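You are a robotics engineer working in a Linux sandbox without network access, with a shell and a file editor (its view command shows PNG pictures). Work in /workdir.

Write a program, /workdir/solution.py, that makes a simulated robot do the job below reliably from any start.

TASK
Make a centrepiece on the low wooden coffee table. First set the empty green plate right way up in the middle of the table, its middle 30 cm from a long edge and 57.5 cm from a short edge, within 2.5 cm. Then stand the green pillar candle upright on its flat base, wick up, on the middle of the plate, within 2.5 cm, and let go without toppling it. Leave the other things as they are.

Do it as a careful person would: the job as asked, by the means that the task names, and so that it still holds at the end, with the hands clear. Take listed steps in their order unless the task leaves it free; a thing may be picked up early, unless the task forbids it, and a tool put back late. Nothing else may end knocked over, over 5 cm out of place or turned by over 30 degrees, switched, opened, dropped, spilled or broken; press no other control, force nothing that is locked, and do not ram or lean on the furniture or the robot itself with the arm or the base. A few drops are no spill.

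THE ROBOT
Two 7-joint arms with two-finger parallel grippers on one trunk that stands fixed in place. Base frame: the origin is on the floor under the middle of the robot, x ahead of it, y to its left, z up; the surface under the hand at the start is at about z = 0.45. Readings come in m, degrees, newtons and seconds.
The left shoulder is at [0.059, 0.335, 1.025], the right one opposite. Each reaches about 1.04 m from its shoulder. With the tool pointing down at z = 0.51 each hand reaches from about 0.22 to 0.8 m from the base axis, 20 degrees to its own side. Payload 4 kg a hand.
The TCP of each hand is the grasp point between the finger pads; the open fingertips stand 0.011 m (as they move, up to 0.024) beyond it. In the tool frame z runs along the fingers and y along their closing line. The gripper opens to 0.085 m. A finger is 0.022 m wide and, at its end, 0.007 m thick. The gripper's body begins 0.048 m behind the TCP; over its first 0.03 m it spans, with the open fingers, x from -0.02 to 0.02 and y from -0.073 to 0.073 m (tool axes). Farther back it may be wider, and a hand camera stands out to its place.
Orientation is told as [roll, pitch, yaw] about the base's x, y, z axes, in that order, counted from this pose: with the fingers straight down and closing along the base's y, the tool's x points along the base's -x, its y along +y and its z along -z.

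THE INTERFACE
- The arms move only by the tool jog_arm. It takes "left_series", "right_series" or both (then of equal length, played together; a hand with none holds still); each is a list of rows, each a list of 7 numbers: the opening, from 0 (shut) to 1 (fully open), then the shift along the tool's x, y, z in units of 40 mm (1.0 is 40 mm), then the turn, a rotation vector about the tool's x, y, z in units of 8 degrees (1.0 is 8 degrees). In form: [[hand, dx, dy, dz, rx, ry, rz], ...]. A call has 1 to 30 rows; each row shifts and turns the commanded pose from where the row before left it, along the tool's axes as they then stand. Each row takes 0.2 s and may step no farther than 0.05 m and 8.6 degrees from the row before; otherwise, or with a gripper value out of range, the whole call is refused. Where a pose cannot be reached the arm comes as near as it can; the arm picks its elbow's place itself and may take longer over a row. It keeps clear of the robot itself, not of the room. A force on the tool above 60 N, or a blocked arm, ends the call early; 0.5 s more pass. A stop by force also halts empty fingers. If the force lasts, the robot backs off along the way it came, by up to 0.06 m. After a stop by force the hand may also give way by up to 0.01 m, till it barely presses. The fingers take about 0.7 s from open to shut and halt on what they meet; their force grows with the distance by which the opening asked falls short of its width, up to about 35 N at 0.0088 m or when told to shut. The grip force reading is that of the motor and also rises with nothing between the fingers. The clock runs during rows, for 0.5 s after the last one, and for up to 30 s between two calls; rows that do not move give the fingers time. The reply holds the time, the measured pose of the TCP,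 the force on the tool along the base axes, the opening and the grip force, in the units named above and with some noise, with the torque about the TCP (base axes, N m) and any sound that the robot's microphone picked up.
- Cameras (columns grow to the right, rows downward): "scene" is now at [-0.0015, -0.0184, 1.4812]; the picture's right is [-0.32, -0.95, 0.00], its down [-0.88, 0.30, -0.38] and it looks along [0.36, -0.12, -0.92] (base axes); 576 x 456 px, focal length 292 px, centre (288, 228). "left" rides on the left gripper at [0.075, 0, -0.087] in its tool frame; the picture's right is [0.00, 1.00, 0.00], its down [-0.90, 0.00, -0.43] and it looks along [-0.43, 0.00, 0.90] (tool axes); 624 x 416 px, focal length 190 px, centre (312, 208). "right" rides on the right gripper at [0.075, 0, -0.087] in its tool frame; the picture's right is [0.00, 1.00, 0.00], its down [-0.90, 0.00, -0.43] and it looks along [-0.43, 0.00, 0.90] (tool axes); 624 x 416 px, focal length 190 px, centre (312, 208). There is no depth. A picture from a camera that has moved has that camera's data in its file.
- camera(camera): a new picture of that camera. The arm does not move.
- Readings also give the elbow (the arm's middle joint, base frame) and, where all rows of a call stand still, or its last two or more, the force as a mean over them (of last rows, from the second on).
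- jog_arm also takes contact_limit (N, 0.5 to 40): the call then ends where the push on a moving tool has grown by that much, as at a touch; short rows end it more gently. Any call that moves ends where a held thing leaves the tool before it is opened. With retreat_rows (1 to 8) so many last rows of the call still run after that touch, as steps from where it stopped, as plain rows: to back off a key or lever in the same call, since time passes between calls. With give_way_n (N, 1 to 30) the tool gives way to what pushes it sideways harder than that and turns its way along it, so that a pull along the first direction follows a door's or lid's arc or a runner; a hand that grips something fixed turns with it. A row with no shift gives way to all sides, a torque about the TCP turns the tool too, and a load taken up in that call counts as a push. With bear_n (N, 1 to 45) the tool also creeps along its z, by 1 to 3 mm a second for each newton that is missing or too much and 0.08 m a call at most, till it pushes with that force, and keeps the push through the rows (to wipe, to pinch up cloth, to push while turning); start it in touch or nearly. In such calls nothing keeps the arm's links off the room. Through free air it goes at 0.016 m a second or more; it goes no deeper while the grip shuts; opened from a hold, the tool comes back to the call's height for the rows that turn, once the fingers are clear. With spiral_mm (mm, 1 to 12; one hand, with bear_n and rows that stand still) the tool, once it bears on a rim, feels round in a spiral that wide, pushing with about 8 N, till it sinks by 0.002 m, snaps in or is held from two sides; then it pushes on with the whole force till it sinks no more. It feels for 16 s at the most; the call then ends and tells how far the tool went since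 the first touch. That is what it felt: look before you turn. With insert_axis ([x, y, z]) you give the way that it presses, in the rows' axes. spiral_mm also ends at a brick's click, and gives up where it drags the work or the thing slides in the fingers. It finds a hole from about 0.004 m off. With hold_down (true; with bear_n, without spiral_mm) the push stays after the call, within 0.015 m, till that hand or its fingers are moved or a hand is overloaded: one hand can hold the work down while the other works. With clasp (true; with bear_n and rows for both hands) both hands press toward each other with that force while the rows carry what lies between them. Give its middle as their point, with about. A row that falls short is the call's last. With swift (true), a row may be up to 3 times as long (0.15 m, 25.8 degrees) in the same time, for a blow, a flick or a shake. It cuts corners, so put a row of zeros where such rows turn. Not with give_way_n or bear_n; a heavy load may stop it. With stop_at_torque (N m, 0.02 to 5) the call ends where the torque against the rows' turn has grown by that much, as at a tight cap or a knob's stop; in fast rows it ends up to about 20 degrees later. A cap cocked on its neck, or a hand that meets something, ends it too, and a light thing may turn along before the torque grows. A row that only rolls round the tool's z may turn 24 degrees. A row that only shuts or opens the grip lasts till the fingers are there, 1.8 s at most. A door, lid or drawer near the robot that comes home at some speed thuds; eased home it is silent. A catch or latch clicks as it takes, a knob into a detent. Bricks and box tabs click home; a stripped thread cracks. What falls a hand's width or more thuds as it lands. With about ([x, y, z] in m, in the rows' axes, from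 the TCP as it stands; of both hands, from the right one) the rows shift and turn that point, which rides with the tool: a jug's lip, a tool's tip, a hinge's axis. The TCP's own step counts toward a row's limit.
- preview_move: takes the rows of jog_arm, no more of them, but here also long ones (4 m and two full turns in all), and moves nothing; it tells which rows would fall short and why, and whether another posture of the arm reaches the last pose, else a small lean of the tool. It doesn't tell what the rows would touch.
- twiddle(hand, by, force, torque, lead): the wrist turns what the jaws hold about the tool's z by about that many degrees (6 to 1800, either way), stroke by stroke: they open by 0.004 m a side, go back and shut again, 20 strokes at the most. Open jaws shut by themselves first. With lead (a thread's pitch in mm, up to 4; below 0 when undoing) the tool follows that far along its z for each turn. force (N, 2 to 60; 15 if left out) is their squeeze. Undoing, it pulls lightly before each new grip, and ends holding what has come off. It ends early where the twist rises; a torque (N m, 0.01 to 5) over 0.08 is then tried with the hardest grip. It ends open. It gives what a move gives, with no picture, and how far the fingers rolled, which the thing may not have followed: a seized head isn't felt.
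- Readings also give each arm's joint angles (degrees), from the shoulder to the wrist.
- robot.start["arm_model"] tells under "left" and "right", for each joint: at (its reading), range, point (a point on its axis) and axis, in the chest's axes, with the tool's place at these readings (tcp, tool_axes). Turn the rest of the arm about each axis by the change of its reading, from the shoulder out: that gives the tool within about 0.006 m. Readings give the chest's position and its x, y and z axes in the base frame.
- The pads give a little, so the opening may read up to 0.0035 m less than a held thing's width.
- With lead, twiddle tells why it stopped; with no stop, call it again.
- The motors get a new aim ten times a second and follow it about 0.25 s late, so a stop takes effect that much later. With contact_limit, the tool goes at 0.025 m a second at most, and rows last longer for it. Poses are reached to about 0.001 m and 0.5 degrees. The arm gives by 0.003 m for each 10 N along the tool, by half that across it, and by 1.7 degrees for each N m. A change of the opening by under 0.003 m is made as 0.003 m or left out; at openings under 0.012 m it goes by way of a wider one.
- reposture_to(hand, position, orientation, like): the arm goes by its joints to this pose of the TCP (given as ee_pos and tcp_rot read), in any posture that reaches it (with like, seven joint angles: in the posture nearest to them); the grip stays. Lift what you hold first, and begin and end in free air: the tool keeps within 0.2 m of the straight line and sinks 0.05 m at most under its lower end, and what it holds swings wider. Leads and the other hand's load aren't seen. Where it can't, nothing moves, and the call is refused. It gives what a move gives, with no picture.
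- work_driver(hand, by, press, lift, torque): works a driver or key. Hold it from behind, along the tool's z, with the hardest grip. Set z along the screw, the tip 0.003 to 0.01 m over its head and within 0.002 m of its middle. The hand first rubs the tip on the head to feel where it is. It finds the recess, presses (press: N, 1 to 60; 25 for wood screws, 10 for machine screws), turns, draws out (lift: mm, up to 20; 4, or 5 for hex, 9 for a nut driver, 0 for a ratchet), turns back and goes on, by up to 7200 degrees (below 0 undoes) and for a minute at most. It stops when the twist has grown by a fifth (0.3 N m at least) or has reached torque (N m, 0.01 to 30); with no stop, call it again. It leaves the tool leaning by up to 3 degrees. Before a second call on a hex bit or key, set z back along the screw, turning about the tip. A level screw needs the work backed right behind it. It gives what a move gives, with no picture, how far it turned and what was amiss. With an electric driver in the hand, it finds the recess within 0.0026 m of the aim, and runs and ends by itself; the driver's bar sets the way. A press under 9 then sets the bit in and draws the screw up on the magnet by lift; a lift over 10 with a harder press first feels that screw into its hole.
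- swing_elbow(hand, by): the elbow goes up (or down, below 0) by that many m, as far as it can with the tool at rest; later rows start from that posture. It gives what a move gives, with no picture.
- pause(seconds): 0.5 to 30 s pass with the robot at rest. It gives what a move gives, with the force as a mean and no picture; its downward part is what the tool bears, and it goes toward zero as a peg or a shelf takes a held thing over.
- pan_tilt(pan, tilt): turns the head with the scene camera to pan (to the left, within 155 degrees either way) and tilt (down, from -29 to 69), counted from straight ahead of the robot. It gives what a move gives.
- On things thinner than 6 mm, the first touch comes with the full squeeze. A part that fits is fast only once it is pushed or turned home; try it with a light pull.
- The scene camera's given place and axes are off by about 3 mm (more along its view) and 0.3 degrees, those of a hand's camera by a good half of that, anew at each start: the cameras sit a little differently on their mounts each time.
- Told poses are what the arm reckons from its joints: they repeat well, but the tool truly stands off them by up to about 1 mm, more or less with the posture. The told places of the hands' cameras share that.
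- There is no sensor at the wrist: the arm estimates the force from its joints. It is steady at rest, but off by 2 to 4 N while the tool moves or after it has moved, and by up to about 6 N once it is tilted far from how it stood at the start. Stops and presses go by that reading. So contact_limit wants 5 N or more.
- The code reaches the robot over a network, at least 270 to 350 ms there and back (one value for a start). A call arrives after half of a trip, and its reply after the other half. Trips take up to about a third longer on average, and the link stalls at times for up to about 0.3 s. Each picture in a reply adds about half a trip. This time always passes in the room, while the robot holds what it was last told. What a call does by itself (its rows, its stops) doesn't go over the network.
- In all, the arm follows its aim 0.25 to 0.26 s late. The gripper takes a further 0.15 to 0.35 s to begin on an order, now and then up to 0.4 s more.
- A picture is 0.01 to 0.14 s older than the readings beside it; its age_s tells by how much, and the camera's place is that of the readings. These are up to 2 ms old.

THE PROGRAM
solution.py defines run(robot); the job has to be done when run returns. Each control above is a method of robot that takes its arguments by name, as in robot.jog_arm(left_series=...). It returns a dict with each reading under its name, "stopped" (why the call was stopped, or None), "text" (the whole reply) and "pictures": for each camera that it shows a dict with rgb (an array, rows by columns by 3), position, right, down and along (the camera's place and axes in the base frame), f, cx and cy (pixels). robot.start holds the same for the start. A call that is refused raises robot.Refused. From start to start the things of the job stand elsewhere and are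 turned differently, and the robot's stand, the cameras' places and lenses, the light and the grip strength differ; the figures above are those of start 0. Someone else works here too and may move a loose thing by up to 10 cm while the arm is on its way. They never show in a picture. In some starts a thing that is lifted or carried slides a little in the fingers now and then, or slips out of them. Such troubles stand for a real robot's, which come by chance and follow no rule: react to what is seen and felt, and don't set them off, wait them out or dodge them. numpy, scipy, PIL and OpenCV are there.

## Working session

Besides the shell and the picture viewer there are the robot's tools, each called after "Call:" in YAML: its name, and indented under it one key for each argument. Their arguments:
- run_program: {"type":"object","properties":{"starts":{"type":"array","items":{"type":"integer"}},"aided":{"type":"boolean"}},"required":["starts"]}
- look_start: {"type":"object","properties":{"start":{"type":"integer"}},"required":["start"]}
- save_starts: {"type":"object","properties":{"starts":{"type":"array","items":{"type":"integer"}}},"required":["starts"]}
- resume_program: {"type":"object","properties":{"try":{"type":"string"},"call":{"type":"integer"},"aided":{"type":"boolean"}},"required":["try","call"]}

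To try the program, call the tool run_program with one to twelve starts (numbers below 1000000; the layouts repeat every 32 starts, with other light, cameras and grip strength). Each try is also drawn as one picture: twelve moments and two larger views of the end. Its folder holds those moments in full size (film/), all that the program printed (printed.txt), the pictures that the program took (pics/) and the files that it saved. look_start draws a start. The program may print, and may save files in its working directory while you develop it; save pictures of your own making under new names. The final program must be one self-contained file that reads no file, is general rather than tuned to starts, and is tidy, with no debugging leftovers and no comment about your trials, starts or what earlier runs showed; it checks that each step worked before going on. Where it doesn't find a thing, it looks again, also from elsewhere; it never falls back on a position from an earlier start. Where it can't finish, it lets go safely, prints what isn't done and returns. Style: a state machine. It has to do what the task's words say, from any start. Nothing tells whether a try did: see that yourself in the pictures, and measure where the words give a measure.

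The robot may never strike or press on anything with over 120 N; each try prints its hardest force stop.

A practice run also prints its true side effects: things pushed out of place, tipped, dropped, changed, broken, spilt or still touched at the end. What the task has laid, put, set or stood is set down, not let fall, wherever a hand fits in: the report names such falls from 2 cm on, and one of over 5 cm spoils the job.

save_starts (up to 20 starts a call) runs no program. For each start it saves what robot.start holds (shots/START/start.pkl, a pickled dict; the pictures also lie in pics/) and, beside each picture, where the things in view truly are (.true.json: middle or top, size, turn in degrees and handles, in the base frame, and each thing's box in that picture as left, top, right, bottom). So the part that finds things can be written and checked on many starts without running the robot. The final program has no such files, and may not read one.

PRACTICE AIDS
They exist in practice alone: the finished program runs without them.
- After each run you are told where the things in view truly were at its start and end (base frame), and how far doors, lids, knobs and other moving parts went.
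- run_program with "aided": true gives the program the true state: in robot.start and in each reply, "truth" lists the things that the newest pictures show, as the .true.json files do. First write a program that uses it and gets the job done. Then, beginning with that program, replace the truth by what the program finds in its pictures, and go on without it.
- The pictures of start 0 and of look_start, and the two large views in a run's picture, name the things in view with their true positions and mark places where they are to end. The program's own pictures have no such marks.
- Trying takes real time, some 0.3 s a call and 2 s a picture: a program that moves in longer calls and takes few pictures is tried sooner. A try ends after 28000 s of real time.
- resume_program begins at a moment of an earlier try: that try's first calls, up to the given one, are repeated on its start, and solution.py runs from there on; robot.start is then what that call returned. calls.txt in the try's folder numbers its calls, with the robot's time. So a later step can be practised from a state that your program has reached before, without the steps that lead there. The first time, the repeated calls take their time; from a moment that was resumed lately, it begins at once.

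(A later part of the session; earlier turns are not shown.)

```bash
cd /workdir && cat parts/p8_job.py
```

```text
# ---------------------------------------------------------------- the job

class State(enum.Enum):
    """Each state is carried out by the Job's method of that name, which gives the next one."""
    SURVEY = "survey"
    DECIDE = "decide"
    REACH = "reach"
    GRASP = "grasp"
    CARRY = "carry"
    SET_DOWN = "set_down"
    RECOVER = "recover"
    WITHDRAW = "withdraw"
    END = "end"


class Job:
    MAX_SURVEYS, MAX_FRUITLESS = 24, 5
    HOME = (0.52, 0.46)
    LOOKOUTS = np.array([(0.50, 0.10), (0.68, 0.06), (0.68, 0.34), (0.40, 0.52)])
    HOME_POSTURE = np.radians([[0, 30, 0, 90, 0, 55, 0]])

    def __init__(self, robot):
        self.rig = Rig(robot)
        self.views = [self.rig.view(camera, picture) for camera, picture in robot.start["pictures"].items()]
        self.table, self.table_found = guess_table(self.views), False
        self.things = {Plate: None, Candle: None}
        self.heights = None      # of the clutter
        self.other_end = np.inf  # how much of a wick the candle's other end has shown
        self.homes = {}          # the postures in which the arms rest
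        self.failed = []         # holds that did not work
        self.way_out = []        # poses through which the working hand can back away
        self.plan = self.grip = self.held = None
        self.may_divert = False
        self.surveys = self.fruitless = 0

    def run(self):
        state = State.SURVEY
        while state is not State.END:
            try:
                state = getattr(self, state.value)()
            except (Setback, self.rig.robot.Refused) as setback:
                print(f"Setback in {state.name}: {setback}.")
                state = State.SURVEY if self.plan is None or state is State.WITHDRAW else State.RECOVER
        print("Not done: " + "; ".join(self.undone()) + "." if self.undone() else "The centrepiece is made.")

    # -- what is known

    @property
    def hand(self):
        return self.plan.hold.hand

    @property
    def kind(self):
        return type(self.plan.target)

    @property
    def other_kind(self):
        return Candle if self.kind is Plate else Plate

    def undone(self):
        """What the latest pictures do not show as done, with some of the tolerance kept for their errors."""
        plate, candle = self.things[Plate], self.things[Candle]
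        steps = []
        if not (plate and plate.apart(plate_goal(self.table)) < TOLERANCE - 0.007):
            steps.append("the plate is not seen right way up in the middle of the table")
        if not (plate and candle and candle.apart(candle_goal(plate)) < TOLERANCE - 0.007):
            steps.append("the candle is not seen upright on the middle of the plate")
        return steps

    def holding(self):
        width, gap = self.kind.HELD_GAP, self.rig.gap(self.hand)
        return self.rig.opening[self.hand] == 0 and max(0.0012, width - 0.01) < gap < width + 0.008

    # -- looking

    def outlook(self, hand, spot):
        """The pose in which a hand's camera looks across the table from over a spot on its own side."""
        side, table = 1 if hand == "left" else -1, self.table
        eye = np.array([spot[0], side * spot[1], 0.98])
        across = table.axes[:, 1] * np.sign(dot(table.axes[:, 1], [1, -0.2 * side, 0]))
        abreast = table.point(0.6 * dot(eye - table.middle, table.axes[:, 0]), 0)
        axes = axes_about(unit(unit(abreast + 0.36 * across - eye) + unit(abreast - 0.18 * across - eye)), across)
        return make_pose(eye - axes @ CAMERA_IN_TOOL, axes)

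    def look_around(self):
        """Pictures of the table from many places, and from others each time; the arms end at rest."""
        rig, views = self.rig, []
        rig.face(self.table.middle)
        for hand in HANDS:
            self.homes[hand] = rig.arms[hand].solve(self.HOME_POSTURE, self.outlook(hand, self.HOME), 20)[0][0]
            self.go_home(hand)
        lookouts = self.LOOKOUTS + 0.03 * heading(137.0 * self.surveys)[:2] * (self.surveys > 1)
        for spots in (*zip(lookouts, lookouts[::-1]), (self.HOME, self.HOME)):
            rig.move_both({hand: self.outlook(hand, spot) for hand, spot in zip(HANDS, spots)})
            views += [rig.view(hand) for hand in HANDS]
        return views + [rig.view("scene")]

    def survey(self):
        """Finds the table and all that is on it."""
        self.plan = None
        self.surveys += 1
        self.fruitless += 1
        if self.surveys > self.MAX_SURVEYS or self.fruitless > self.MAX_FRUITLESS:
            return State.END
        views = self.look_around() + (self.views if self.surveys == 1 else [])
        if not self.table_found:
            table = find_table(views)
            self.table, self.table_found = table or guess_table(views), table is not None
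        before = self.things[Candle]
        plate, candle = find_things(views, self.table, self.things[Plate], before)
        self.things = {Plate: plate, Candle: candle}
        if not (self.table_found and plate and candle):
            print("The table, the plate or the candle is not found.")
            return State.SURVEY
        self.heights = find_clutter(views, self.table, (plate, candle))
        self.things[Candle] = self.likely_way_round(candle, before)
        return State.DECIDE

    def likely_way_round(self, candle, before):
        """Until the wick is seen from close by, it is taken to be where it was, or else at the end with more room."""
        if before is not None and abs(dot(candle.axis, before.axis)) > 0.7:
            return candle if dot(candle.axis, before.axis) > 0 else candle.flipped()
        self.other_end = np.inf
        if candle.tilt < 45:
            return candle
        space = Space(self.table, self.heights)
        return max((candle, candle.flipped()), key=lambda each: space.distance(each.centre[None] + 0.09 * each.axis)[0])

    def aim(self):
        """Fits the grip to the thing as it is seen now; raises if it or the other thing has been moved."""
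        self.views, planned = self.rig.views(), self.plan.thing
        seen = locate(self.things[self.kind], self.things[self.other_kind], self.views)
        if seen is None or seen.apart(planned) > 0.015:
            raise Setback(f"the {planned.NAME} is no longer where it was")
        self.things[self.kind] = seen
        self.watch_other()
        rotation = turn_between(planned.axis, seen.axis)
        self.grip = self.plan.hold.grip.moved(make_pose(seen.centre - rotation @ planned.centre, rotation))

    def watch_other(self):
        """Raises if the latest pictures show that the thing which is not being moved has left its place."""
        other = self.things[self.other_kind]
        seen, share = fit_outline(other, self.things[self.kind], self.views, np.eye(6)[:2])
        if share < 0.3 or share > 0.5 and seen.apart(other) > 0.025:
            raise Setback(f"the {other.NAME} is no longer where it was")

    def confirm_wick(self):
        """Goes on if this end shows a wick, or no less of one than the other end has shown."""
        candle = self.things[Candle]
        contrast = wick_contrast(candle, self.views)
        if contrast < min(0.2, self.other_end - 0.05):
            self.things[Candle], self.other_end = candle.flipped(), contrast
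            raise Setback("the wick is not at this end of the candle")

    def measure_held(self):
        """Finds the held thing in the tool's axes anew, since it may have slid or pivoted; tells whether it was seen."""
        self.views, tool = self.rig.views(), self.rig.pose(self.hand)
        seen = locate_held(self.held, tool, self.things[self.other_kind], self.views)
        if seen is not None:
            self.things[self.kind], self.held = seen, seen.moved(np.linalg.inv(tool))
        return seen is not None

    # -- deciding

    def strategy(self):
        return Strategy(self.rig, self.homes, self.table, self.heights, self.failed)

    def decide(self):
        if not self.undone():
            return State.END
        self.plan = self.strategy().next_plan(self.things[Plate], self.things[Candle])
        if self.plan is None:
            print("No way is found to move the next thing.")
            if self.other_end == np.inf and self.things[Candle].tilt > 45:
                self.things[Candle] = self.things[Candle].flipped()
            return State.SURVEY
        self.grip, self.may_divert, self.fruitless = self.plan.hold.grip, False, 0
        print(f"The {self.hand} hand moves the {self.kind.NAME} to {self.plan.target.centre.round(3)}.")
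        return State.REACH

    # -- moving one thing

    def reach(self):
        """Brings the open hand near the thing, aiming anew at each stop."""
        rig, hand, plan = self.rig, self.hand, self.plan
        rig.set_gap(hand, self.grip.gap)
        self.failed.append(plan.hold)
        rig.swing(hand, plan.hold.first_joints)
        rig.go(hand, [self.grip.high])
        if not rig.can_follow(hand, np.concatenate([self.grip.way[1:], plan.carry[1:], plan.put.way[-2::-1]])):
            raise Setback("the arm cannot follow the planned path")
        self.failed.pop()
        self.aim()
        for stop in ("hover", "near"):
            self.way_out.insert(0, rig.pose(hand))
            rig.go(hand, [getattr(self.grip, stop)], speed=0.12)
            self.aim()
        if self.kind is Candle:
            self.confirm_wick()
        return State.GRASP

    def grasp(self):
        """Takes the thing and lifts it a little."""
        rig, hand, grip = self.rig, self.hand, self.grip
        self.way_out.insert(0, rig.pose(hand))
        self.failed.append(self.plan.hold)
        rig.go(hand, [grip.grasp], contact_limit=10)
        if grip.cradle:
            rig.set_gap(hand, grip.cradle, stages=4)
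            self.way_out = grip.way_out(grip.lifted)
            rig.go(hand, [grip.lifted], speed=0.02, turn_speed=6)
        rig.set_gap(hand, 0, stages=6 if grip.cradle else 1)
        if not self.holding():
            raise Setback(f"the fingers did not shut on the {self.kind.NAME}")
        self.held = grip.held
        self.convey([grip.lifted], speed=0.04, turn_speed=15)
        if not (self.measure_held() and self.held.gripped_well()):
            raise Setback(f"the {self.kind.NAME} does not sit well in the fingers")
        self.failed.pop()
        self.may_divert = True
        return State.CARRY

    def convey(self, poses, **options):
        """Moves the held thing; raises unless it is still in the fingers, and arrives or makes the touch asked for."""
        stopped = self.rig.move(self.hand, poses, **options)
        tool = self.rig.pose(self.hand)
        self.way_out = self.grip.way_out(tool)
        self.things[self.kind] = self.held.moved(tool)
        if not self.holding():
            raise Setback(f"the {self.kind.NAME} has slipped out of the fingers")
        if "contact_limit" not in options and (stopped or not self.rig.is_at(self.hand, poses[-1], 0.02, 10)):
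            raise Setback(f"the {self.kind.NAME} did not arrive ({stopped or 'it fell short'})")

    def carry(self):
        """Follows the planned path leg by leg, and higher by as much as the thing has sunk in the fingers."""
        for first in range(0, Planner.CARRY_STEPS, 4):
            leg = self.plan.carry[first:first + 5]
            planned, real = (placed(leg, held.surface())[..., 2].min(axis=1)
                             for held in (self.plan.hold.grip.held, self.held))
            self.convey(shifted(leg, np.maximum(planned - real, 0)[:, None] * UP), speed=0.1, turn_speed=30)
            self.measure_held()
            self.watch_other()
        return State.SET_DOWN

    def set_down(self):
        """Lowers the thing until it rests at its target, and lets go."""
        target, self.grip = self.plan.target, self.plan.put
        if self.kind is Plate:
            self.lay_plate(target)
        else:
            self.stand_candle(target)
        self.rig.set_gap(self.hand, self.grip.gap, stages=5)
        self.things[self.kind], self.held = target, None
        return State.WITHDRAW

    def lay_plate(self, target):
        offset = (target.centre - self.held.moved(self.grip.lifted).centre) * [1, 1, 0]
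        self.grip = self.grip.moved(make_pose(offset, np.eye(3)))
        self.convey([self.grip.lifted], speed=0.06)
        self.convey([self.grip.grasp], speed=0.04, turn_speed=15)

    def stand_candle(self, target):
        for _ in range(3):
            axes = turn_between(self.things[Candle].axis, target.axis) @ self.rig.pose(self.hand)[:3, :3]
            standing = make_pose(target.centre - axes @ self.held.centre, axes)
            self.convey([shifted(standing, 0.012 * UP)], speed=0.06, turn_speed=20)
            self.convey([shifted(standing, -0.008 * UP)], speed=0.012, contact_limit=6)
            self.measure_held()
            candle = self.things[Candle]
            if candle.tilt < 9 and (np.abs(candle.centre - target.centre) < [0.01, 0.01, 0.008]).all():
                return
        raise Setback("the candle does not come to stand")

    # -- getting clear

    def recover(self):
        """After a setback: a thing still held is stood aside or, failing that, lowered where it is."""
        rig, hand = self.rig, self.hand
        if self.held is not None and self.holding():
            self.measure_held()
            aside, self.may_divert = self.diversion() if self.may_divert else None, False
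            if aside is not None:
                self.plan = aside
                return State.CARRY
            drop = over_table(self.things[self.kind].surface(), 0) + 0.005
            rig.move(hand, [shifted(rig.pose(hand), -drop * UP)], speed=0.02, contact_limit=6)
            self.way_out = self.grip.way_out(rig.pose(hand))
        self.held = None
        rig.set_gap(hand, self.grip.gap, stages=5)
        return State.WITHDRAW

    def diversion(self):
        """A plan for standing the held thing aside, with the other thing sought anew; None if there is none."""
        green, thing, other = GreenRays(self.views, self.table), self.things[self.kind], self.things[self.other_kind]
        if len(green.seeds):
            other = locate(green.search(self.other_kind, thing, other), thing, self.views) or other
            self.things[self.other_kind] = other
        grip = replace(self.plan.hold.grip, lifted=self.rig.pose(self.hand), held=self.held)
        hold = replace(self.plan.hold, grip=grip, joints=self.rig.joints(self.hand), cost=0)
        strategy = self.strategy()
        planner = strategy.planner(thing, other)
        plans = filter(None, (planner.best_plan([hold], place) for place in strategy.parking_places(thing, other)))
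        return min(itertools.islice(plans, 4), key=lambda plan: plan.cost, default=None)

    def withdraw(self):
        """Backs the open hand away from the thing, slowly at first."""
        way_out, self.way_out = self.way_out, []
        self.rig.move(self.hand, way_out[:1], speed=0.06)
        self.rig.move(self.hand, way_out[1:])
        return State.SURVEY

    def go_home(self, hand):
        """Swings an arm to its resting posture, from higher up if it cannot from where it is."""
        for _ in range(2):
            try:
                return self.rig.swing(hand, self.homes[hand])
            except Setback:
                self.rig.move(hand, [shifted(self.rig.pose(hand), 0.12 * UP)])


def run(robot):
    Job(robot).run()
```

```bash
cd /workdir && cat parts/p1_base.py parts/p2_rig.py
```

```text
"""Make a centrepiece: the green plate in the middle of the coffee table, the candle upright on it.

A state machine surveys the table, decides what is still to be done, does one
pick-and-place and surveys again, until the pictures show the finished job.
Lengths are metres in the base frame; poses are 4 x 4 matrices.
"""
import enum
import itertools
from dataclasses import dataclass, replace
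from functools import cached_property, lru_cache

import cv2
import numpy as np
from scipy import ndimage
from scipy.spatial.distance import cdist
from scipy.spatial.transform import Rotation

HANDS = ("left", "right")
OTHER = {"left": "right", "right": "left"}
UP = np.array([0.0, 0.0, 1.0])
TOOL_DOWN = np.diag([-1.0, 1.0, -1.0])
FULL_GAP = 0.085
CAMERA_IN_TOOL = np.array([0.075, 0.0, -0.087])

TABLE_Z = 0.45
TABLE_HALF = np.array([0.575, 0.30])
PLATE_RADIUS, PLATE_HEIGHT, PLATE_FOOT, PLATE_FLOOR = 0.095, 0.022, 0.058, 0.005
CANDLE_RADIUS, CANDLE_HEIGHT, WICK_LENGTH = 0.033, 0.12, 0.010
TOLERANCE = 0.025


# ---------------------------------------------------------------- geometry

def norm(v):
    return np.linalg.norm(v, axis=-1)


def dot(a, b):
    return np.sum(a * b, axis=-1)


def unit(v):
    return v / np.maximum(norm(v), 1e-12)[..., None]


def heading(degrees):
    """The level unit vector at this angle from the base's x."""
    angle = np.radians(degrees)
    return np.stack([np.cos(angle), np.sin(angle), np.zeros_like(angle)], axis=-1)


def turn(axis, degrees):
    return Rotation.from_rotvec(np.asarray(axis, float) * degrees, degrees=True).as_matrix()


def turn_between(a, b):
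    """The smallest rotation that takes the unit vector a to b."""
    return Rotation.align_vectors([b], [a])[0].as_matrix()


def axes_about(z, x=None):
    """Right-handed axes with this z, and an x as near to the given one as can be."""
    if x is None:
        x = np.where(np.abs(z[..., 2:]) < 0.8, UP, [1.0, 0.0, 0.0])
    x = unit(x - z * dot(x, z)[..., None])
    return np.stack([x, np.cross(z, x), z], axis=-1)


def make_pose(position, axes):
    shape = np.broadcast_shapes(np.shape(position)[:-1], np.shape(axes)[:-2])
    pose = np.zeros(shape + (4, 4))
    pose[..., :3, :3], pose[..., :3, 3], pose[..., 3, 3] = axes, position, 1.0
    return pose


def shifted(pose, by):
    return make_pose(pose[..., :3, 3] + by, pose[..., :3, :3])


def placed(pose, points):
    """Points given in the axes of a pose, or of many poses, in the base frame."""
    return points @ np.swapaxes(pose[..., :3, :3], -1, -2) + pose[..., None, :3, 3]


def pose_step(a, b):
    """The shift, and the turn as a rotation vector in degrees, from pose a to b in a's axes."""
    step = np.linalg.inv(a) @ b
    return step[:3, 3], Rotation.from_matrix(step[:3, :3]).as_rotvec(degrees=True)


def poses_between(a, b, count):
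    """So many even steps from pose a (left out) to pose b."""
    shift, rotation = pose_step(a, b)
    share = np.linspace(0, 1, count + 1)[1:, None]
    return a @ make_pose(share * shift, Rotation.from_rotvec(share * rotation, degrees=True).as_matrix())


def box_distance(points, half):
    over = np.abs(points) - half
    return norm(np.maximum(over, 0)) + np.minimum(over.max(axis=-1), 0)


def segment_distance(points, a, b):
    a, b = np.asarray(a), np.asarray(b)
    share = np.clip(dot(points - a, b - a) / dot(b - a, b - a), 0, 1)
    return norm(points - a - share[..., None] * (b - a))


@dataclass(frozen=True)
class Table:
    middle: np.ndarray
    angle: float

    @property
    def axes(self):
        return turn(UP, self.angle)

    def point(self, along, across):
        return self.middle + np.multiply.outer(along, self.axes[:, 0]) + np.multiply.outer(across, self.axes[:, 1])

    def beyond_edge(self, points):
        """How far points lie outside the top, seen from above; below zero on it."""
        return box_distance(((points - self.middle) @ self.axes)[..., :2], TABLE_HALF)


@dataclass(frozen=True)
class Thing:
    """A body of revolution; its axis runs from its base to its top."""
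    centre: np.ndarray
    axis: np.ndarray

    @property
    def tilt(self):
        return np.degrees(np.arccos(np.clip(self.axis[2], -1, 1)))

    def moved(self, pose):
        return replace(self, centre=placed(pose, self.centre)[0], axis=pose[:3, :3] @ self.axis)

    def flipped(self):
        return replace(self, axis=-self.axis)

    def apart(self, other):
        """About how far its farthest point lies from that of the same thing in another place."""
        return norm(self.centre - other.centre) + norm(self.TOP) * norm(self.axis - other.axis)

    def gap_to(self, other):
        """The room between two things; below zero where they would overlap."""
        return min(a.distance(b.surface(0.01)).min() for a, b in ((self, other), (other, self)))

    def section(self, points):
        """Points as (distance from the axis, height above the centre along it)."""
        height = (points - self.centre) @ self.axis
        return np.stack([norm(points - self.centre - height[..., None] * self.axis), height], axis=-1)

    def ring(self, radius, height, count):
        spokes = heading(np.arange(count) * 360.0 / count) @ axes_about(self.axis).T
        return self.centre + height * self.axis + radius * spokes

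    def surface(self, spacing=0.03):
        return np.vstack([self.ring(r, h, int(2 * np.pi * r / spacing) + 1) for r, h in self.RINGS])

    def depth(self):
        """How far its lowest point lies under its centre."""
        rise = self.axis[..., 2]
        return np.max([r * np.sqrt(np.maximum(1 - rise ** 2, 0)) - h * rise for r, h in (self.BASE, self.TOP)], axis=0)

    def met_by(self, eyes, rays):
        """Whether rays meet the cylinder BULK that stands for it, and how far out; it may hold many places."""
        radius, height, half = self.BULK
        centre, axis = np.atleast_2d(np.float32(self.centre + height * self.axis), np.float32(self.axis))
        eye_up, ray_up = axis @ eyes.T - dot(axis, centre)[:, None], axis @ rays.T
        across = np.maximum(1 - ray_up ** 2, 1e-6)
        nearest = (centre @ rays.T - dot(eyes, rays) + eye_up * ray_up) / across
        eye_out = dot(eyes, eyes) - 2 * centre @ eyes.T + dot(centre, centre)[:, None] - eye_up ** 2
        chord = nearest ** 2 - (eye_out - radius ** 2) / across
        up = eye_up + nearest * ray_up
        met = (chord > 0) & (np.maximum(np.abs(up) - half, 0) ** 2 <= chord * ray_up ** 2)
        return met, nearest - (up - np.clip(up, -half, half)) / np.where(ray_up == 0, 1, ray_up)


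class Plate(Thing):
    NAME, HELD_GAP = "plate", 0.004
    BASE, TOP = (PLATE_FOOT, -PLATE_HEIGHT / 2), (PLATE_RADIUS, PLATE_HEIGHT / 2 - 0.001)
    BULK = (PLATE_RADIUS - 0.001, 0.008, 0.003)
    PROFILE = ((0.0, -0.0085), (0.055, -0.0085), (0.066, 0.003), (0.093, 0.009))
    EDGES = (BASE, (0.094, 0.0085))
    RINGS = (BASE, TOP, (0.075, 0.005), (0.045, -0.008), (0.02, -0.008))

    def distance(self, points):
        section = self.section(points)
        return np.min([segment_distance(section, a, b) for a, b in itertools.pairwise(self.PROFILE)], axis=0) - 0.002

    def flipped(self):
        """The plate the other way up with its rim in the same place."""
        return Plate(self.centre + 2 * self.TOP[1] * self.axis, -self.axis)

    def grips(self):
        return plate_grips(self)

    def gripped_well(self):
        """Whether a plate given in the tool's axes has its rim well between the pads."""
        return self.section(np.zeros(3))[0] < PLATE_RADIUS + 0.017


class Candle(Thing):
    NAME, HELD_GAP = "candle", 2 * CANDLE_RADIUS
    BASE, TOP = (CANDLE_RADIUS, -CANDLE_HEIGHT / 2), (CANDLE_RADIUS, CANDLE_HEIGHT / 2)
    BULK = (CANDLE_RADIUS, 0.0, CANDLE_HEIGHT / 2)
    EDGES = ((0.031, -0.06), (0.0328, -0.058), (0.0328, 0.058), (0.031, 0.06))
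    RINGS = (BASE, TOP, (CANDLE_RADIUS, -0.02), (CANDLE_RADIUS, 0.02), (0.0, BASE[1]), (0.0, TOP[1]))

    def distance(self, points):
        return box_distance(self.section(points), self.TOP)

    def grips(self):
        return candle_grips(self)

    def gripped_well(self):
        """Whether a candle given in the tool's axes has its widest part well between the pads."""
        return (np.abs(self.section(np.zeros(3))) < [0.015, 0.04]).all()


def plate_goal(table):
    return Plate(table.middle + PLATE_HEIGHT / 2 * UP, UP)


def candle_goal(plate):
    return Candle(np.append(plate.centre[:2], TABLE_Z + PLATE_FLOOR + CANDLE_HEIGHT / 2), UP)


# ---------------------------------------------------------------- the robot's shape and joints

def fingertip_reach(gap):
    return 0.0243 - 0.0133 * (gap / FULL_GAP) ** 3


@lru_cache
def hand_balls(gap):
    """Balls that fill a hand with this opening: centres in the tool's axes, and radii."""
    tip = fingertip_reach(gap)
    ankle = np.array([gap / 2 + 0.018, tip - 0.048])
    knee = np.array([0.0515 + 0.13 * gap, -0.066 - 0.25 * gap])
    balls = []
    for x, y in itertools.product((-1, 1), repeat=2):
        balls += [(x * 0.0065, y * (gap / 2 + 0.0055), tip - back, 0.0055) for back in (0.007, 0.019, 0.031)]
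        balls += [(x * 0.008, y * out, z, 0.011) for out, z in (ankle, (ankle + knee) / 2, knee)]
    balls += [(0, y, -0.068, 0.02) for y in (-0.016, 0.016)]
    balls += [(0, 0, z, 0.042) for z in (-0.102, -0.135, -0.17, -0.21, -0.25)]
    balls += [(0.082, 0, -0.098, 0.02), (0.055, 0, -0.113, 0.011), (-0.04, 0, -0.1, 0.025)]
    balls += [(0.058, y, -0.152, 0.025) for y in (-0.024, 0.0, 0.024)]
    balls = np.array(balls)
    return balls[:, :3], balls[:, 3]


def trunk_distance(points):
    """Distance from the shoulder beam, the column under it, the neck and the shoulders."""
    beam = box_distance(points - [0.028, 0.0, 0.685], [0.118, 0.46, 0.06])
    column = segment_distance(points, [0, 0, 0], [0, 0, 0.62]) - 0.12
    neck = segment_distance(points, [-0.04, 0, 0.7], [-0.04, 0, 1.5]) - 0.07
    folded = np.concatenate([points[..., :1], np.abs(points[..., 1:2]), points[..., 2:]], axis=-1)
    shoulders = segment_distance(folded, [0.06, 0.33, 0.75], [0.06, 0.33, 1.03]) - 0.06
    return np.min([beam, column, neck, shoulders], axis=0)


class Arm:
    """Kinematics of one arm, for many sets of joint angles (radians) at once."""
    LINK_RADII = np.array([0.06, 0.06, 0.065, 0.055, 0.055, 0.055, 0.055])
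    TOOL_TO_WRIST = 0.31

    def __init__(self, model, chest):
        self.zero = np.radians(model["at"])
        self.limits = np.radians(model["range"])
        self.points = placed(chest, np.array(model["point"]))
        self.axes = unit(np.array(model["axis"]) @ chest[:3, :3].T)
        tool_axes = Rotation.from_matrix(np.array(model["tool_axes"]).T).as_matrix()
        self.tool = chest @ make_pose(np.array(model["tcp"]), tool_axes)
        self.cross = np.array([np.cross(np.eye(3), axis) for axis in self.axes])
        self.shoulder, self.span = self.points[1], norm(np.diff(self.points[1::2], axis=0)).sum()

    def forward(self, joints):
        """The tool's poses, and a point on and the direction of every joint's axis."""
        change = (joints - self.zero)[..., None, None]
        turns = np.eye(3) + np.sin(change) * self.cross + (1 - np.cos(change)) * (self.cross @ self.cross)
        reaches = np.diff(np.vstack([self.points, self.tool[:3, 3]]), axis=0)
        points, axes = np.empty(joints.shape + (3,)), np.empty(joints.shape + (3,))
        at, rotation = self.points[0], np.eye(3)
        for j in range(7):
            points[..., j, :], axes[..., j, :] = at, rotation @ self.axes[j]
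            rotation = rotation @ turns[..., j, :, :]
            at = at + rotation @ reaches[j]
        return make_pose(at, rotation @ self.tool[:3, :3]), points, axes

    def solve(self, joints, goals, rounds):
        """Moves the joints to the goals by least change, as the robot does; also gives the miss."""
        lever = 0.3
        for _ in range(rounds):
            tool, points, axes = self.forward(joints)
            twist = np.cross(tool[:, :3, :3], goals[..., :3, :3], axis=-2).sum(axis=-1) / 2
            error = np.hstack([goals[..., :3, 3] - tool[:, :3, 3], lever * twist])
            rates = np.concatenate([np.cross(axes, tool[:, None, :3, 3] - points), lever * axes], axis=2)
            damped = rates.transpose(0, 2, 1) @ rates + 1e-4 * np.eye(6)
            step = (rates @ np.linalg.solve(damped, error[..., None]))[..., 0]
            joints = joints + step / np.maximum(1, np.abs(step).max(axis=1, keepdims=True) / 0.5)
        return joints, norm((tool - goals)[..., :3, :].reshape(-1, 12) * np.tile([lever] * 3 + [1], 3))

    def link_balls(self, points):
        """Centres of the balls that fill the upper arm and the forearm (radii: LINK_RADII)."""
        shoulder, elbow, wrist = points[..., 1, :], points[..., 3, :], points[..., 5, :]
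        return np.stack([shoulder + share * (elbow - shoulder) for share in (0.55, 0.78, 1.0)]
                        + [elbow + share * (wrist - elbow) for share in (0.25, 0.5, 0.75, 1.0)], axis=-2)

    def balls(self, joints, gap):
        """Centres and radii of the balls that fill the arm and its hand."""
        tool, points, _ = self.forward(joints)
        centres, radii = hand_balls(gap)
        return (np.concatenate([self.link_balls(points), placed(tool, centres)], axis=-2),
                np.concatenate([self.LINK_RADII, radii]))

    def freedom(self, joints):
        """Degrees left before a joint is at its end, or the wrist folded against the forearm."""
        room = np.degrees(np.minimum(joints - self.limits[:, 0], self.limits[:, 1] - joints))
        return (room - [0, 0, 0, 0, 0, 10, 0]).min(axis=-1)


# ---------------------------------------------------------------- the robot

class Setback(Exception):
    """A step did not work as planned; the hand lets go safely and the table is surveyed anew."""


class Rig:
    """The robot's controls in terms of poses, with its latest readings."""
    STILL = [0.0] * 6

    def __init__(self, robot):
        self.robot, self.readings = robot, robot.start
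        chest = make_pose(np.array(robot.start["chest position"]), np.array(robot.start["chest axes"]).T)
        self.arms = {hand: Arm(robot.start["arm_model"][hand], chest) for hand in HANDS}
        self.opening = {hand: min(1.0, self.gap(hand) / FULL_GAP) for hand in HANDS}

    def pose(self, hand):
        axes = Rotation.from_euler("xyz", self.readings[hand + "_tcp_rot"], degrees=True).as_matrix()
        return make_pose(np.array(self.readings[hand + "_ee_pos"]), axes @ TOOL_DOWN)

    def joints(self, hand):
        return np.radians(self.readings[hand + "_joint angles"])

    def gap(self, hand):
        return self.readings[hand + "_finger_gap"]

    def balls(self, hand):
        return self.arms[hand].balls(self.joints(hand), self.gap(hand))

    def view(self, camera, picture=None):
        if picture is None:
            picture = self.robot.camera(camera=camera)["pictures"][camera]
        return View(picture, *map(np.concatenate, zip(*map(self.balls, HANDS))))

    def views(self):
        return [self.view(camera) for camera in ("scene",) + HANDS]

    def face(self, point):
        """Turns the head to a point."""
        ray = point - self.robot.start["pictures"]["scene"]["position"]
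        tilt = np.degrees(np.arctan2(-ray[2], norm(ray[:2])))
        self.readings = self.robot.pan_tilt(pan=float(np.degrees(np.arctan2(ray[1], ray[0]))), tilt=float(min(tilt, 65)))

    def rows(self, hand, poses, shift_step, turn_step):
        rows, at = [], self.pose(hand)
        for goal in poses:
            shift, rotation = pose_step(at, goal)
            for pose in poses_between(at, goal, int(max(norm(shift) / shift_step, norm(rotation) / turn_step)) + 1):
                shift, rotation = pose_step(at, pose)
                rows.append([self.opening[hand]] + (shift / 0.04).tolist() + (rotation / 8).tolist())
                at = pose
        return rows

    def move(self, hand, poses, speed=0.2, turn_speed=40, **options):
        """Takes the tool through poses (m/s, degrees/s); gives why it was stopped, or None."""
        rows = self.rows(hand, poses, speed * 0.2, turn_speed * 0.2)
        for first in range(0, len(rows), 30):
            self.readings = self.robot.jog_arm(**{hand + "_series": rows[first:first + 30]}, **options)
            if self.readings["stopped"]:
                return self.readings["stopped"]
            if "out of reach" in self.readings["text"] and first + 30 < len(rows):
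                return "out of reach"
        return None

    def move_both(self, poses):
        """Takes both tools at once to their poses, or as near as they come."""
        series = {hand: self.rows(hand, [poses[hand]], 0.045, 8) for hand in HANDS}
        length = min(30, max(map(len, series.values())))
        self.readings = self.robot.jog_arm(**{
            hand + "_series": (rows + [[self.opening[hand]] + self.STILL] * length)[:length]
            for hand, rows in series.items()})

    def is_at(self, hand, pose, distance=0.006, degrees=4):
        shift, rotation = pose_step(self.pose(hand), pose)
        return norm(shift) < distance and norm(rotation) < degrees

    def go(self, hand, poses, **options):
        """A move that has to arrive."""
        stopped = self.move(hand, poses, **options)
        if not self.is_at(hand, poses[-1]):
            raise Setback(f"the {hand} hand did not arrive ({stopped or 'out of reach'})")

    def can_follow(self, hand, poses):
        """Asks the robot whether the tool can pass through these poses from where it is."""
        poses = poses[np.unique(np.linspace(0, len(poses) - 1, 30).round().astype(int))]
        try:
            reply = self.robot.preview_move(**{hand + "_series": self.rows(hand, poses, np.inf, np.inf)})
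        except self.robot.Refused:
            return False
        return "fall short" not in reply["text"]

    def set_gap(self, hand, gap, stages=1):
        """Opens or shuts the fingers, in stages where it has to be gentle."""
        gaps = np.linspace(self.gap(hand), gap, stages + 1)[1:]
        rows = [[float(np.clip(each / FULL_GAP, 0, 1))] + self.STILL for each in gaps]
        self.opening[hand] = rows[-1][0]
        self.readings = self.robot.jog_arm(**{hand + "_series": rows + rows[-1:]})

    def swing(self, hand, joints):
        """Takes the arm to a posture along the straight line between the joint angles."""
        start = self.joints(hand)
        change = np.degrees(np.abs(joints - start).max())
        if change < 4:
            return
        for each in np.linspace(start, joints, int(change / 60) + 2)[1:]:
            pose = self.arms[hand].forward(each)[0]
            angles = Rotation.from_matrix(pose[:3, :3] @ TOOL_DOWN).as_euler("xyz", degrees=True)
            try:
                self.readings = self.robot.reposture_to(hand=hand, position=pose[:3, 3].tolist(),
                                                        orientation=angles.tolist(), like=np.degrees(each).tolist())
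            except self.robot.Refused as refusal:
                raise Setback(f"the {hand} arm cannot change its posture ({refusal})") from None
            if self.readings["stopped"]:
                raise Setback(f"the {hand} arm was stopped ({self.readings['stopped']})")
```

```bash
cd /workdir && cat parts/p3_view.py parts/p4_things.py parts/p5_space.py
```

```text
# ---------------------------------------------------------------- pictures

class View:
    """A picture with its camera, and with the parts of it that the robot itself covers."""

    def __init__(self, picture, ball_centres, ball_radii):
        self.eye = np.array(picture["position"], float)
        self.axes = np.column_stack([picture[key] for key in ("right", "down", "along")])
        self.focal, self.centre = picture["f"], np.array([picture["cx"], picture["cy"]]) - 0.5
        self.rgb = cv2.GaussianBlur(picture["rgb"].astype(np.float32), (0, 0), 0.6)
        red, green, blue = cv2.split(self.rgb)
        self.green = (green - np.maximum(red, blue)) / (green + np.maximum(red, blue) + 12)
        self.warmth = (2 * red - green - blue) / (2 * red + green + blue + 24)
        self.free = self._free_of_robot(ball_centres - self.eye, ball_radii)

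    def _free_of_robot(self, centres, radii):
        """How far each pixel's ray runs before it meets the robot, 2 m at most."""
        height, width = self.green.shape
        rays = self.rays(np.dstack(np.meshgrid(np.arange(0, width, 4), np.arange(0, height, 4))) + 1.5)
        apart = norm(centres) > radii + 0.005
        centres, radii = centres[apart], radii[apart] + 0.002
        along = rays @ centres.T
        free = np.where(along > np.sqrt(norm(centres) ** 2 - radii ** 2), along - radii / 2, 2.0).min(axis=-1)
        for level in (0.63, 0.68, 0.74, 0.82, 0.9, 1.0):
            if level < self.eye[2]:
                free[trunk_distance(self.on_level(rays, level)) < 0.01] = 0
        return cv2.resize(np.float32(free), (width, height))

    @cached_property
    def specks(self):
        """By what share each pixel is darker than its surroundings, where it belongs to something small."""
        return cv2.morphologyEx(np.log(self.rgb[..., 1] + 5), cv2.MORPH_BLACKHAT, np.ones((11, 11)))

    def rays(self, pixels):
        flat = (pixels - self.centre) / self.focal
        return unit(flat @ self.axes[:, :2].T + self.axes[:, 2])

    def on_level(self, rays, z):
        """Where rays come down to a height; far away for those that never do."""
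        return self.eye + rays * ((z - self.eye[2]) / np.minimum(rays[..., 2:], -1e-3))

    def project(self, points):
        local = (points - self.eye) @ self.axes
        return self.centre + self.focal * local[..., :2] / np.maximum(local[..., 2:], 1e-3)

    @staticmethod
    def read(image, pixels):
        """An image's values at pixels; zero outside it."""
        rows = np.clip(pixels, -9, 9999).reshape(-1, pixels.shape[-2], 2).astype(np.float32)
        return cv2.remap(image, rows, None, cv2.INTER_LINEAR).reshape(pixels.shape[:-1] + image.shape[2:])

    def sees(self, pixels, distance=1.8):
        return self.read(self.free, pixels) > distance


def median_seen(values, seen):
    """The median over the first axis of the values that were seen; nan where none was."""
    ordered = np.sort(np.where(seen, values, np.nan), axis=0)
    count = seen.sum(axis=0, keepdims=True)
    return (np.take_along_axis(ordered, (count - 1) // 2, 0) + np.take_along_axis(ordered, count // 2, 0))[0] / 2


def peak_offsets(strength, steps):
    """For each row, where along the steps it peaks, to a fraction of a step, and how high."""
    rows, at = np.arange(len(strength)), strength[:, 1:-1].argmax(axis=1) + 1
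    before, peak, after = strength[rows, at - 1], strength[rows, at], strength[rows, at + 1]
    between = np.clip(0.5 * (after - before) / np.maximum(2 * peak - before - after, 1e-9), -1, 1)
    return steps[at] + between * (steps[1] - steps[0]), peak


def robust_step(slopes, misses, weights, scale, stiffness):
    """The change of parameters that best cancels the misses, heeding large ones less."""
    step = np.zeros(slopes.shape[1])
    for widen in (4, 2, 1, 1):
        heed = weights / (1 + ((misses - slopes @ step) / (widen * scale)) ** 2) ** 2
        step = np.linalg.solve(slopes.T @ (heed[:, None] * slopes) + stiffness, slopes.T @ (heed * misses))
    return step


def guess_table(views):
    """Roughly, the table top: the rectangle of its size that is warmer in colour than its surroundings."""
    steps, margin = np.arange(-80, 81) * 0.02, 40
    ground = [0.6, 0.0, TABLE_Z] + np.dstack(np.meshgrid(steps, steps, [0.0], indexing="ij"))
    places = ground[margin:-margin, margin:-margin]
    pixels = [view.project(ground) for view in views]
    warmth = median_seen(np.array([view.read(view.warmth, at) for view, at in zip(views, pixels)]),
                         np.array([view.sees(at) for view, at in zip(views, pixels)]))
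    level = np.mean(np.nanpercentile(warmth[margin:-margin, margin:-margin], [40, 90]))
    wood = np.nan_to_num(np.clip((warmth - level) / 0.04, -1, 1), nan=-0.2).astype(np.float32)
    angles, fits = np.arange(-90, 90, 3), []
    for angle in angles:
        beyond = Table(places[margin, margin], angle).beyond_edge(places)
        top, border = np.float32(beyond < 0), np.float32((beyond > 0) & (beyond < 0.1))
        fits.append(cv2.matchTemplate(np.maximum(wood, -0.2), top, cv2.TM_CCORR)
                    - cv2.matchTemplate(wood, border, cv2.TM_CCORR))
    best = np.unravel_index(np.argmax(fits), np.shape(fits))
    return Table(places[best[1:]], angles[best[0]])


def find_table(views):
    """The table top, fitted to its edges in the pictures; None if they do not bear it out."""
    table = guess_table(views)
    side = np.repeat(np.arange(4), [12, 12, 22, 22])
    outward = np.array([[1.0, 0.0], [-1.0, 0.0], [0.0, 1.0], [0.0, -1.0]])[side]
    along = np.concatenate([np.linspace(-0.92, 0.92, count) for count in np.bincount(side)])
    spots = (outward + along[:, None] * np.abs(outward[:, ::-1])) * TABLE_HALF
    slopes = np.column_stack([outward, spots[:, 0] * outward[:, 1] - spots[:, 1] * outward[:, 0]])
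    for reach in (0.05, 0.03, 0.015, 0.015):
        steps = np.arange(-reach, reach + 1e-6, 0.0015)
        lines = (spots[:, None, None] + steps[:, None] * outward[:, None, None]
                 + np.linspace(-0.02, 0.02, 7)[:, None, None] * outward[:, None, None, ::-1])
        misses, weights = [], []
        for view in views:
            pixels = view.project(table.point(lines[..., 0], lines[..., 1]))
            red, green, blue = np.moveaxis(view.read(view.rgb, pixels).mean(axis=1), -1, 0)
            wood = np.log(np.maximum(2 * red - (green + blue) / 2, 20))
            miss, peak = peak_offsets(-ndimage.gaussian_filter1d(wood, 1.5, order=1, mode="nearest"), steps)
            misses.append(miss)
            weights.append(np.clip(peak / 0.04, 0, 1) * view.sees(pixels).all(axis=(1, 2)))
        misses, weights = np.concatenate(misses), np.concatenate(weights)
        step = robust_step(np.tile(slopes, (len(views), 1)), misses, weights, reach / 3, 0.01 * np.eye(3))
        table = Table(table.point(*step[:2]), table.angle + np.degrees(step[2]))
    support = np.bincount(np.tile(side, len(views)), weights * (np.abs(misses) < 0.005))
    return table if support.min() > 5 or support[:2].max() > 25 < support[2:].min() else None


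# ---------------------------------------------------------------- the plate and the candle

EDGE_SHRINK = 0.33  # pixels by which a dark thing on bright wood looks too small


class GreenRays:
    """Rays from all views through the green patches on the table (+1) and through what lies around them (-1)."""

    def __init__(self, views, table):
        ground = table.point(*np.meshgrid(*(np.arange(-half - 0.12, half + 0.12, 0.01) for half in TABLE_HALF))) + 0.02 * UP
        eyes, rays, labels, votes, voters = [], [], [], 0, 0
        for view in views:
            pixels = view.project(ground)
            seen, green = view.sees(pixels), view.read(view.green, pixels) > 0.04
            glare = ~green & (view.read(view.rgb, pixels).min(axis=-1) > 150)
            used = ndimage.binary_dilation(green & seen, iterations=4) & seen & ~glare
            rays.append(unit(ground[used] - view.eye))
            eyes.append(np.broadcast_to(view.eye, rays[-1].shape))
            labels.append(np.where(green[used], 1, -1))
            votes, voters = votes + (green & seen), voters + (seen & ~glare)
        self.eyes, self.rays, self.labels = (np.float32(np.concatenate(each)) for each in (eyes, rays, labels))
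        self.seeds = ground[(votes >= 2) & (votes >= 0.6 * voters) & (table.beyond_edge(ground) < 0.03)]
        self.random = np.random.default_rng(0)

    def search(self, kind, other=None, start=None):
        """The place of a thing that best explains the green which the other one leaves, by evolution."""
        free = np.ones(len(self.rays), bool) if other is None else ~other.met_by(self.eyes, self.rays)[0][0]
        eyes, rays, labels = self.eyes[free], self.rays[free], self.labels[free]
        centres = self.random.choice(self.seeds, 400)
        axes = np.where(self.random.random((400, 1)) < 0.3, UP, heading(self.random.uniform(0, 360, 400)))
        if kind is Plate:
            axes = unit(UP + 0.4 * axes)
        if start is not None:
            centres[0], axes[0] = start.centre, start.axis
        for spread in 0.02 * 0.78 ** np.arange(9):
            lowest = TABLE_Z + kind(centres, axes).depth()
            centres[:, 2] = np.clip(centres[:, 2], lowest - 0.012, lowest + PLATE_HEIGHT)
            best = np.argsort(-(kind(centres, axes).met_by(eyes, rays)[0] @ labels))[:15]
            found = kind(centres[best[0]], axes[best[0]])
            noise = self.random.normal(0, spread, (2, 150, 3)) * (np.arange(150) >= 15)[:, None]
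            centres, axes = centres[np.tile(best, 10)] + 0.6 * noise[0], unit(axes[np.tile(best, 10)] + 10 * noise[1])
        return found


def outline(thing, view, count=60):
    """Points around a thing's outline in a view, and the outward directions there in the picture."""
    points = np.vstack([thing.ring(*ring, 48) for ring in thing.EDGES])
    corners = points[cv2.convexHull(np.float32(view.project(points)), returnPoints=False)[:, 0]]
    corners = np.vstack([corners, corners[:1]])
    sides = np.diff(view.project(corners), axis=0)
    lengths = np.concatenate([[0], np.cumsum(norm(sides) + 1e-9)])
    at = (np.arange(count) + 0.5) * lengths[-1] / count
    points = np.column_stack([np.interp(at, lengths, coordinate) for coordinate in corners.T])
    return points, unit(sides)[np.searchsorted(lengths, at) - 1, ::-1] * [1, -1]


def outline_misses(thing, other, view, reach):
    """How far (pixels) the edges in a view lie outside a thing's outline, and how a move would change that."""
    points, outward = outline(thing, view)
    pixels, offsets = view.project(points), points - view.eye
    scale = view.focal / np.maximum(offsets @ view.axes[:, 2], 0.02)
    steps = np.linspace(-1, 1, 25)
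    widths = np.clip(reach * scale, 2.5, 30)
    lines = pixels[:, None] + (widths[:, None] * steps)[..., None] * outward[:, None]
    inner, outer = (view.read(view.rgb, lines + side * outward[:, None]) for side in (-0.8, 0.8))
    change = (inner - outer) / (inner + outer + 20).mean(axis=-1, keepdims=True)
    clear = view.sees(lines, norm(offsets)[:, None])
    strength, seen = change[..., 1] - change[..., 0], clear[:, 8:17].all(axis=1)
    if other is not None:
        met, distance = other.met_by(view.eye[None], unit(offsets))
        strength[met[0]] = 0.6 * np.abs(change[met[0], :, 1])
        seen &= ~met[0] | (distance[0] > norm(offsets))
    miss, peak = peak_offsets(strength * np.exp(-steps ** 2) * clear, steps)
    sideways = dot(outward, pixels - view.centre)[:, None] / view.focal
    push = scale[:, None] * (outward @ view.axes[:, :2].T - sideways * view.axes[:, 2])
    slopes = np.hstack([push, np.cross(points - thing.centre, push)])
    return slopes[seen], (miss * widths + EDGE_SHRINK)[seen], np.clip(peak / 0.12, 0, 1)[seen], scale[seen]


def fit_outline(thing, other, views, moves=np.eye(6)):
    """Moves a thing onto its edges in the views, by the given moves alone (rows of a shift and a turn).

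    Also gives the share of its outline that the edges bear out; nan if too little of it is in view.
    """
    stiffness = moves @ np.diag([1e3, 1e3, 1e3, 10, 10, 10]) @ moves.T
    for reach in (0.014, 0.014, 0.009, 0.009, 0.005, 0.005):
        found = [outline_misses(thing, other, view, reach) for view in views]
        slopes, misses, weights, scales = map(np.concatenate, zip(*found))
        step = robust_step(slopes @ moves.T, misses, weights, np.maximum(1.0, reach / 3 * scales), stiffness) @ moves
        thing = replace(thing, centre=thing.centre + step[:3], axis=Rotation.from_rotvec(step[3:]).apply(thing.axis))
    return thing, np.mean(weights * (np.abs(misses) < 1 + 0.002 * scales)) if len(misses) > 20 else np.nan


def at_rest(thing, other):
    """The nearest place in which a thing lies or stands squarely on the table or in the plate."""
    lying = abs(thing.axis[2]) < 0.7
    square = replace(thing, axis=unit(thing.axis * ([1, 1, 0] if lying else UP)))
    in_plate = isinstance(other, Plate) and other.tilt < 5 and norm((thing.centre - other.centre)[:2]) < 0.03
    floor = TABLE_Z + (PLATE_FLOOR if in_plate and not lying else 0)
    return replace(square, centre=np.append(thing.centre[:2], floor + square.depth()))


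def locate(thing, other, views):
    """Fits a thing that is not held, as resting squarely where the views allow that; None if it is not there."""
    free, share = fit_outline(thing, other, views)
    resting, resting_share = fit_outline(at_rest(free, other), other, views, np.eye(6)[[0, 1, 5]])
    if resting_share > max(0.5, share - 0.2) and (other is None or resting.gap_to(other) > -0.008):
        return resting
    return free if share > 0.5 else None


def locate_held(held, tool, other, views):
    """Fits a held thing, which may have slid or pivoted between the fingers; None if it is not there."""
    closing, best, best_score = tool[:3, 1], None, -np.inf
    slides = np.hstack([tool[:3, [0, 2]].T, np.zeros((2, 3))])
    if isinstance(held, Plate):
        plate = held.moved(tool)
        views = [view for view in views if abs(dot(unit(view.eye - plate.centre), plate.axis)) > 0.3] or views
    for slide, pivot in itertools.product((0, 0.015, 0.03), range(-42, 43, 6)):
        sunk = shifted(tool, -slide * (UP - closing * closing[2]))
        guess = held.moved(sunk @ make_pose(np.zeros(3), turn([0, 1, 0], pivot)))
        seen, share = fit_outline(guess, other, views, slides)
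        if share > 0.45:
            score = share - 0.06 * (pivot != 0) - 0.001 * abs(pivot)
            if isinstance(held, Candle):
                score += min(0.3, wick_contrast(seen, views, slack=0.0005))
            if score > best_score:
                best, best_score = seen, score
    return best


def ring_contrast(plate, candle, views):
    """How clearly the edge of the plate's well, or of its foot if it is upside down, shows in the views."""
    radius, height = (0.065, 0.003) if plate.axis[2] > 0 else (0.059, -0.008)
    circles = np.array([plate.ring(radius + out, height, 48) for out in np.linspace(-0.002, 0.002, 3)])
    total = 0.0
    for view in views:
        pixels = view.project(circles)
        seen = view.sees(pixels).all(axis=0) & ~candle.met_by(view.eye[None], unit(circles[1] - view.eye))[0][0]
        steps = np.abs(np.diff(np.log(view.read(view.rgb, pixels)[..., 1] + 10), axis=0))
        total += np.minimum(steps, 0.1)[:, seen].sum() / max(seen.sum(), 30)
    return total


def right_way(plate, candle, views):
    """The plate with that side up which the views show, and with which it rests on the table and clears the candle."""
    def likeness(each):
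        off_table, overlap = abs(each.centre[2] - each.depth() - TABLE_Z), -each.gap_to(candle)
        return ring_contrast(each, candle, views) - 30 * (max(off_table, 0.004) + max(overlap, 0.002))

    return max((plate, plate.flipped()), key=likeness)


def find_things(views, table, plate, candle):
    """The plate and the candle, each None if it is not found; their last known places, if any, are tried among others.

    Which end of the candle has the wick is left open.
    """
    green = GreenRays(views, table)
    if len(green.seeds) == 0:
        return None, None
    for _ in range(2):
        plate = green.search(Plate, candle, plate)
        candle = green.search(Candle, plate, candle)
    plate, candle = fit_outline(plate, candle, views)[0], fit_outline(candle, plate, views)[0]
    plate = locate(right_way(plate, candle, views), candle, views)
    return plate, locate(candle if candle.axis[2] > 0 else candle.flipped(), plate, views)


def wick_contrast(candle, views, slack=0.004):
    """By what share a thin line off the middle of the candle's top is darker than its surroundings, in the nearest view."""
    top = candle.centre + CANDLE_HEIGHT / 2 * candle.axis
    view = min(views, key=lambda view: norm(view.eye - top))
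    line = top + np.linspace(0.2, 0.9, 5)[:, None] * WICK_LENGTH * candle.axis
    nearby = np.dstack(np.meshgrid(*[np.linspace(-slack, slack, 11)] * 2)).reshape(-1, 1, 2) @ view.axes[:, :2].T
    return view.read(view.specks, view.project(line + nearby)).mean(axis=1).max()


# ---------------------------------------------------------------- what else is in the way

CELL = 0.01
GRID_HALF = TABLE_HALF + 0.15


def grid_over(table, height):
    """The points of a grid over the table, indexed along it, across it and upward."""
    along, across = (np.arange(-half, half + CELL / 2, CELL) for half in GRID_HALF)
    ground = table.point(*np.meshgrid(along, across, indexing="ij"))
    return ground[:, :, None] + np.arange(0, height, CELL)[:, None] * UP


def find_clutter(views, table, things):
    """The height of the other things over each cell of the table: where most views show a sharp edge."""
    points = grid_over(table, 0.4)
    evidence = np.zeros(points.shape[:-1], np.float32)
    for view in views:
        shade = cv2.GaussianBlur(np.log(view.rgb + 25), (0, 0), 1.0)
        slope = np.hypot(cv2.Sobel(shade, -1, 1, 0), cv2.Sobel(shade, -1, 0, 1)).max(axis=-1) / 8
        edges = cv2.morphologyEx(np.float32(slope > 0.06), cv2.MORPH_CLOSE, np.ones((7, 7)))
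        rays = view.rays(np.dstack(np.meshgrid(*map(np.arange, edges.shape[::-1]))))
        known = np.float32(np.max([np.multiply(*thing.met_by(view.eye[None], rays.reshape(-1, 3))) for thing in things], axis=0))
        known = known.reshape(edges.shape)
        on_top = table.beyond_edge(view.on_level(rays, TABLE_Z)) < -0.015
        worth = np.where(on_top, 1, np.clip(1 - 1.5 * cv2.blur(edges, (41, 41)), 0, 1))
        votes = np.where(edges > 0, worth, -1.5) * (view.free > 1.8) * (cv2.dilate(known, np.ones((7, 7))) == 0)
        pixels = view.project(points)
        before_green = norm(points - view.eye) < view.read(known * (view.green > 0.04), pixels)
        evidence += view.read(np.float32(votes), pixels) - 3 * before_green
    filled = (evidence > 2.5) & (table.beyond_edge(points) < -0.02)
    filled[filled] = np.min([thing.distance(points[filled]) for thing in things], axis=0) > 0.02
    parts, _ = ndimage.label(filled, np.ones((3, 3, 3)))
    real = np.intersect1d(parts[..., :3], np.flatnonzero(np.bincount(parts[..., 1:].ravel()) >= 25))
    heights = np.max((filled & np.isin(parts, real)) * (points[..., 2] - TABLE_Z + CELL / 2), axis=2)
    beside = np.min([thing.distance(points[:, :, :12]).min(axis=2) for thing in things], axis=0)
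    shadow = (heights < 0.06) & (beside < 0.035)
    return ndimage.grey_closing(np.where(shadow, 0, heights), 5) * (beside > 0.016)


class Space:
    """Distances from the clutter, given by its heights, and from some things."""

    def __init__(self, table, heights, *things):
        self.table = table
        points = grid_over(table, 0.55)
        solid = points[..., 2] - TABLE_Z < heights[..., None] - 1e-6
        self.field = (ndimage.distance_transform_edt(~solid) - 0.5) * CELL if solid.any() else np.ones(solid.shape)
        for thing in things:
            near = norm(points - thing.centre) < 0.32
            self.field[near] = np.minimum(self.field[near], thing.distance(points[near]))

    def distance(self, points):
        cells = ((points - self.table.middle) @ self.table.axes + [*GRID_HALF, 0]) / CELL
        return ndimage.map_coordinates(self.field, np.moveaxis(cells, -1, 0), order=1, mode="nearest")

    def room(self, centres, radii):
        """The least gap between a group of balls and what is on the table."""
        return (self.distance(centres) - radii).min(axis=-1)

    def arm_room(self, centres, radii):
        """The least gap to that, to the trunk, and to the height of furniture away from the table."""
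        furniture = np.maximum(0.3 - self.table.beyond_edge(centres), centres[..., 2] - 0.66)
        return (np.min([self.distance(centres), trunk_distance(centres), furniture], axis=0) - radii).min(axis=-1)

    def lift(self, centres, radii, margin):
        """How far each group of balls has to be raised to keep a margin from the table and what is on it."""
        lift = np.maximum(0, 0.012 - over_table(centres, radii))
        tight = np.ones(lift.shape, bool)
        for _ in range(25):
            tight[tight] = self.room(centres[tight] + lift[tight][:, None, None] * UP, radii) < margin[tight]
            lift += CELL * tight
        return lift


def over_table(centres, radii):
    return (centres[..., 2] - radii).min(axis=-1) - TABLE_Z
```

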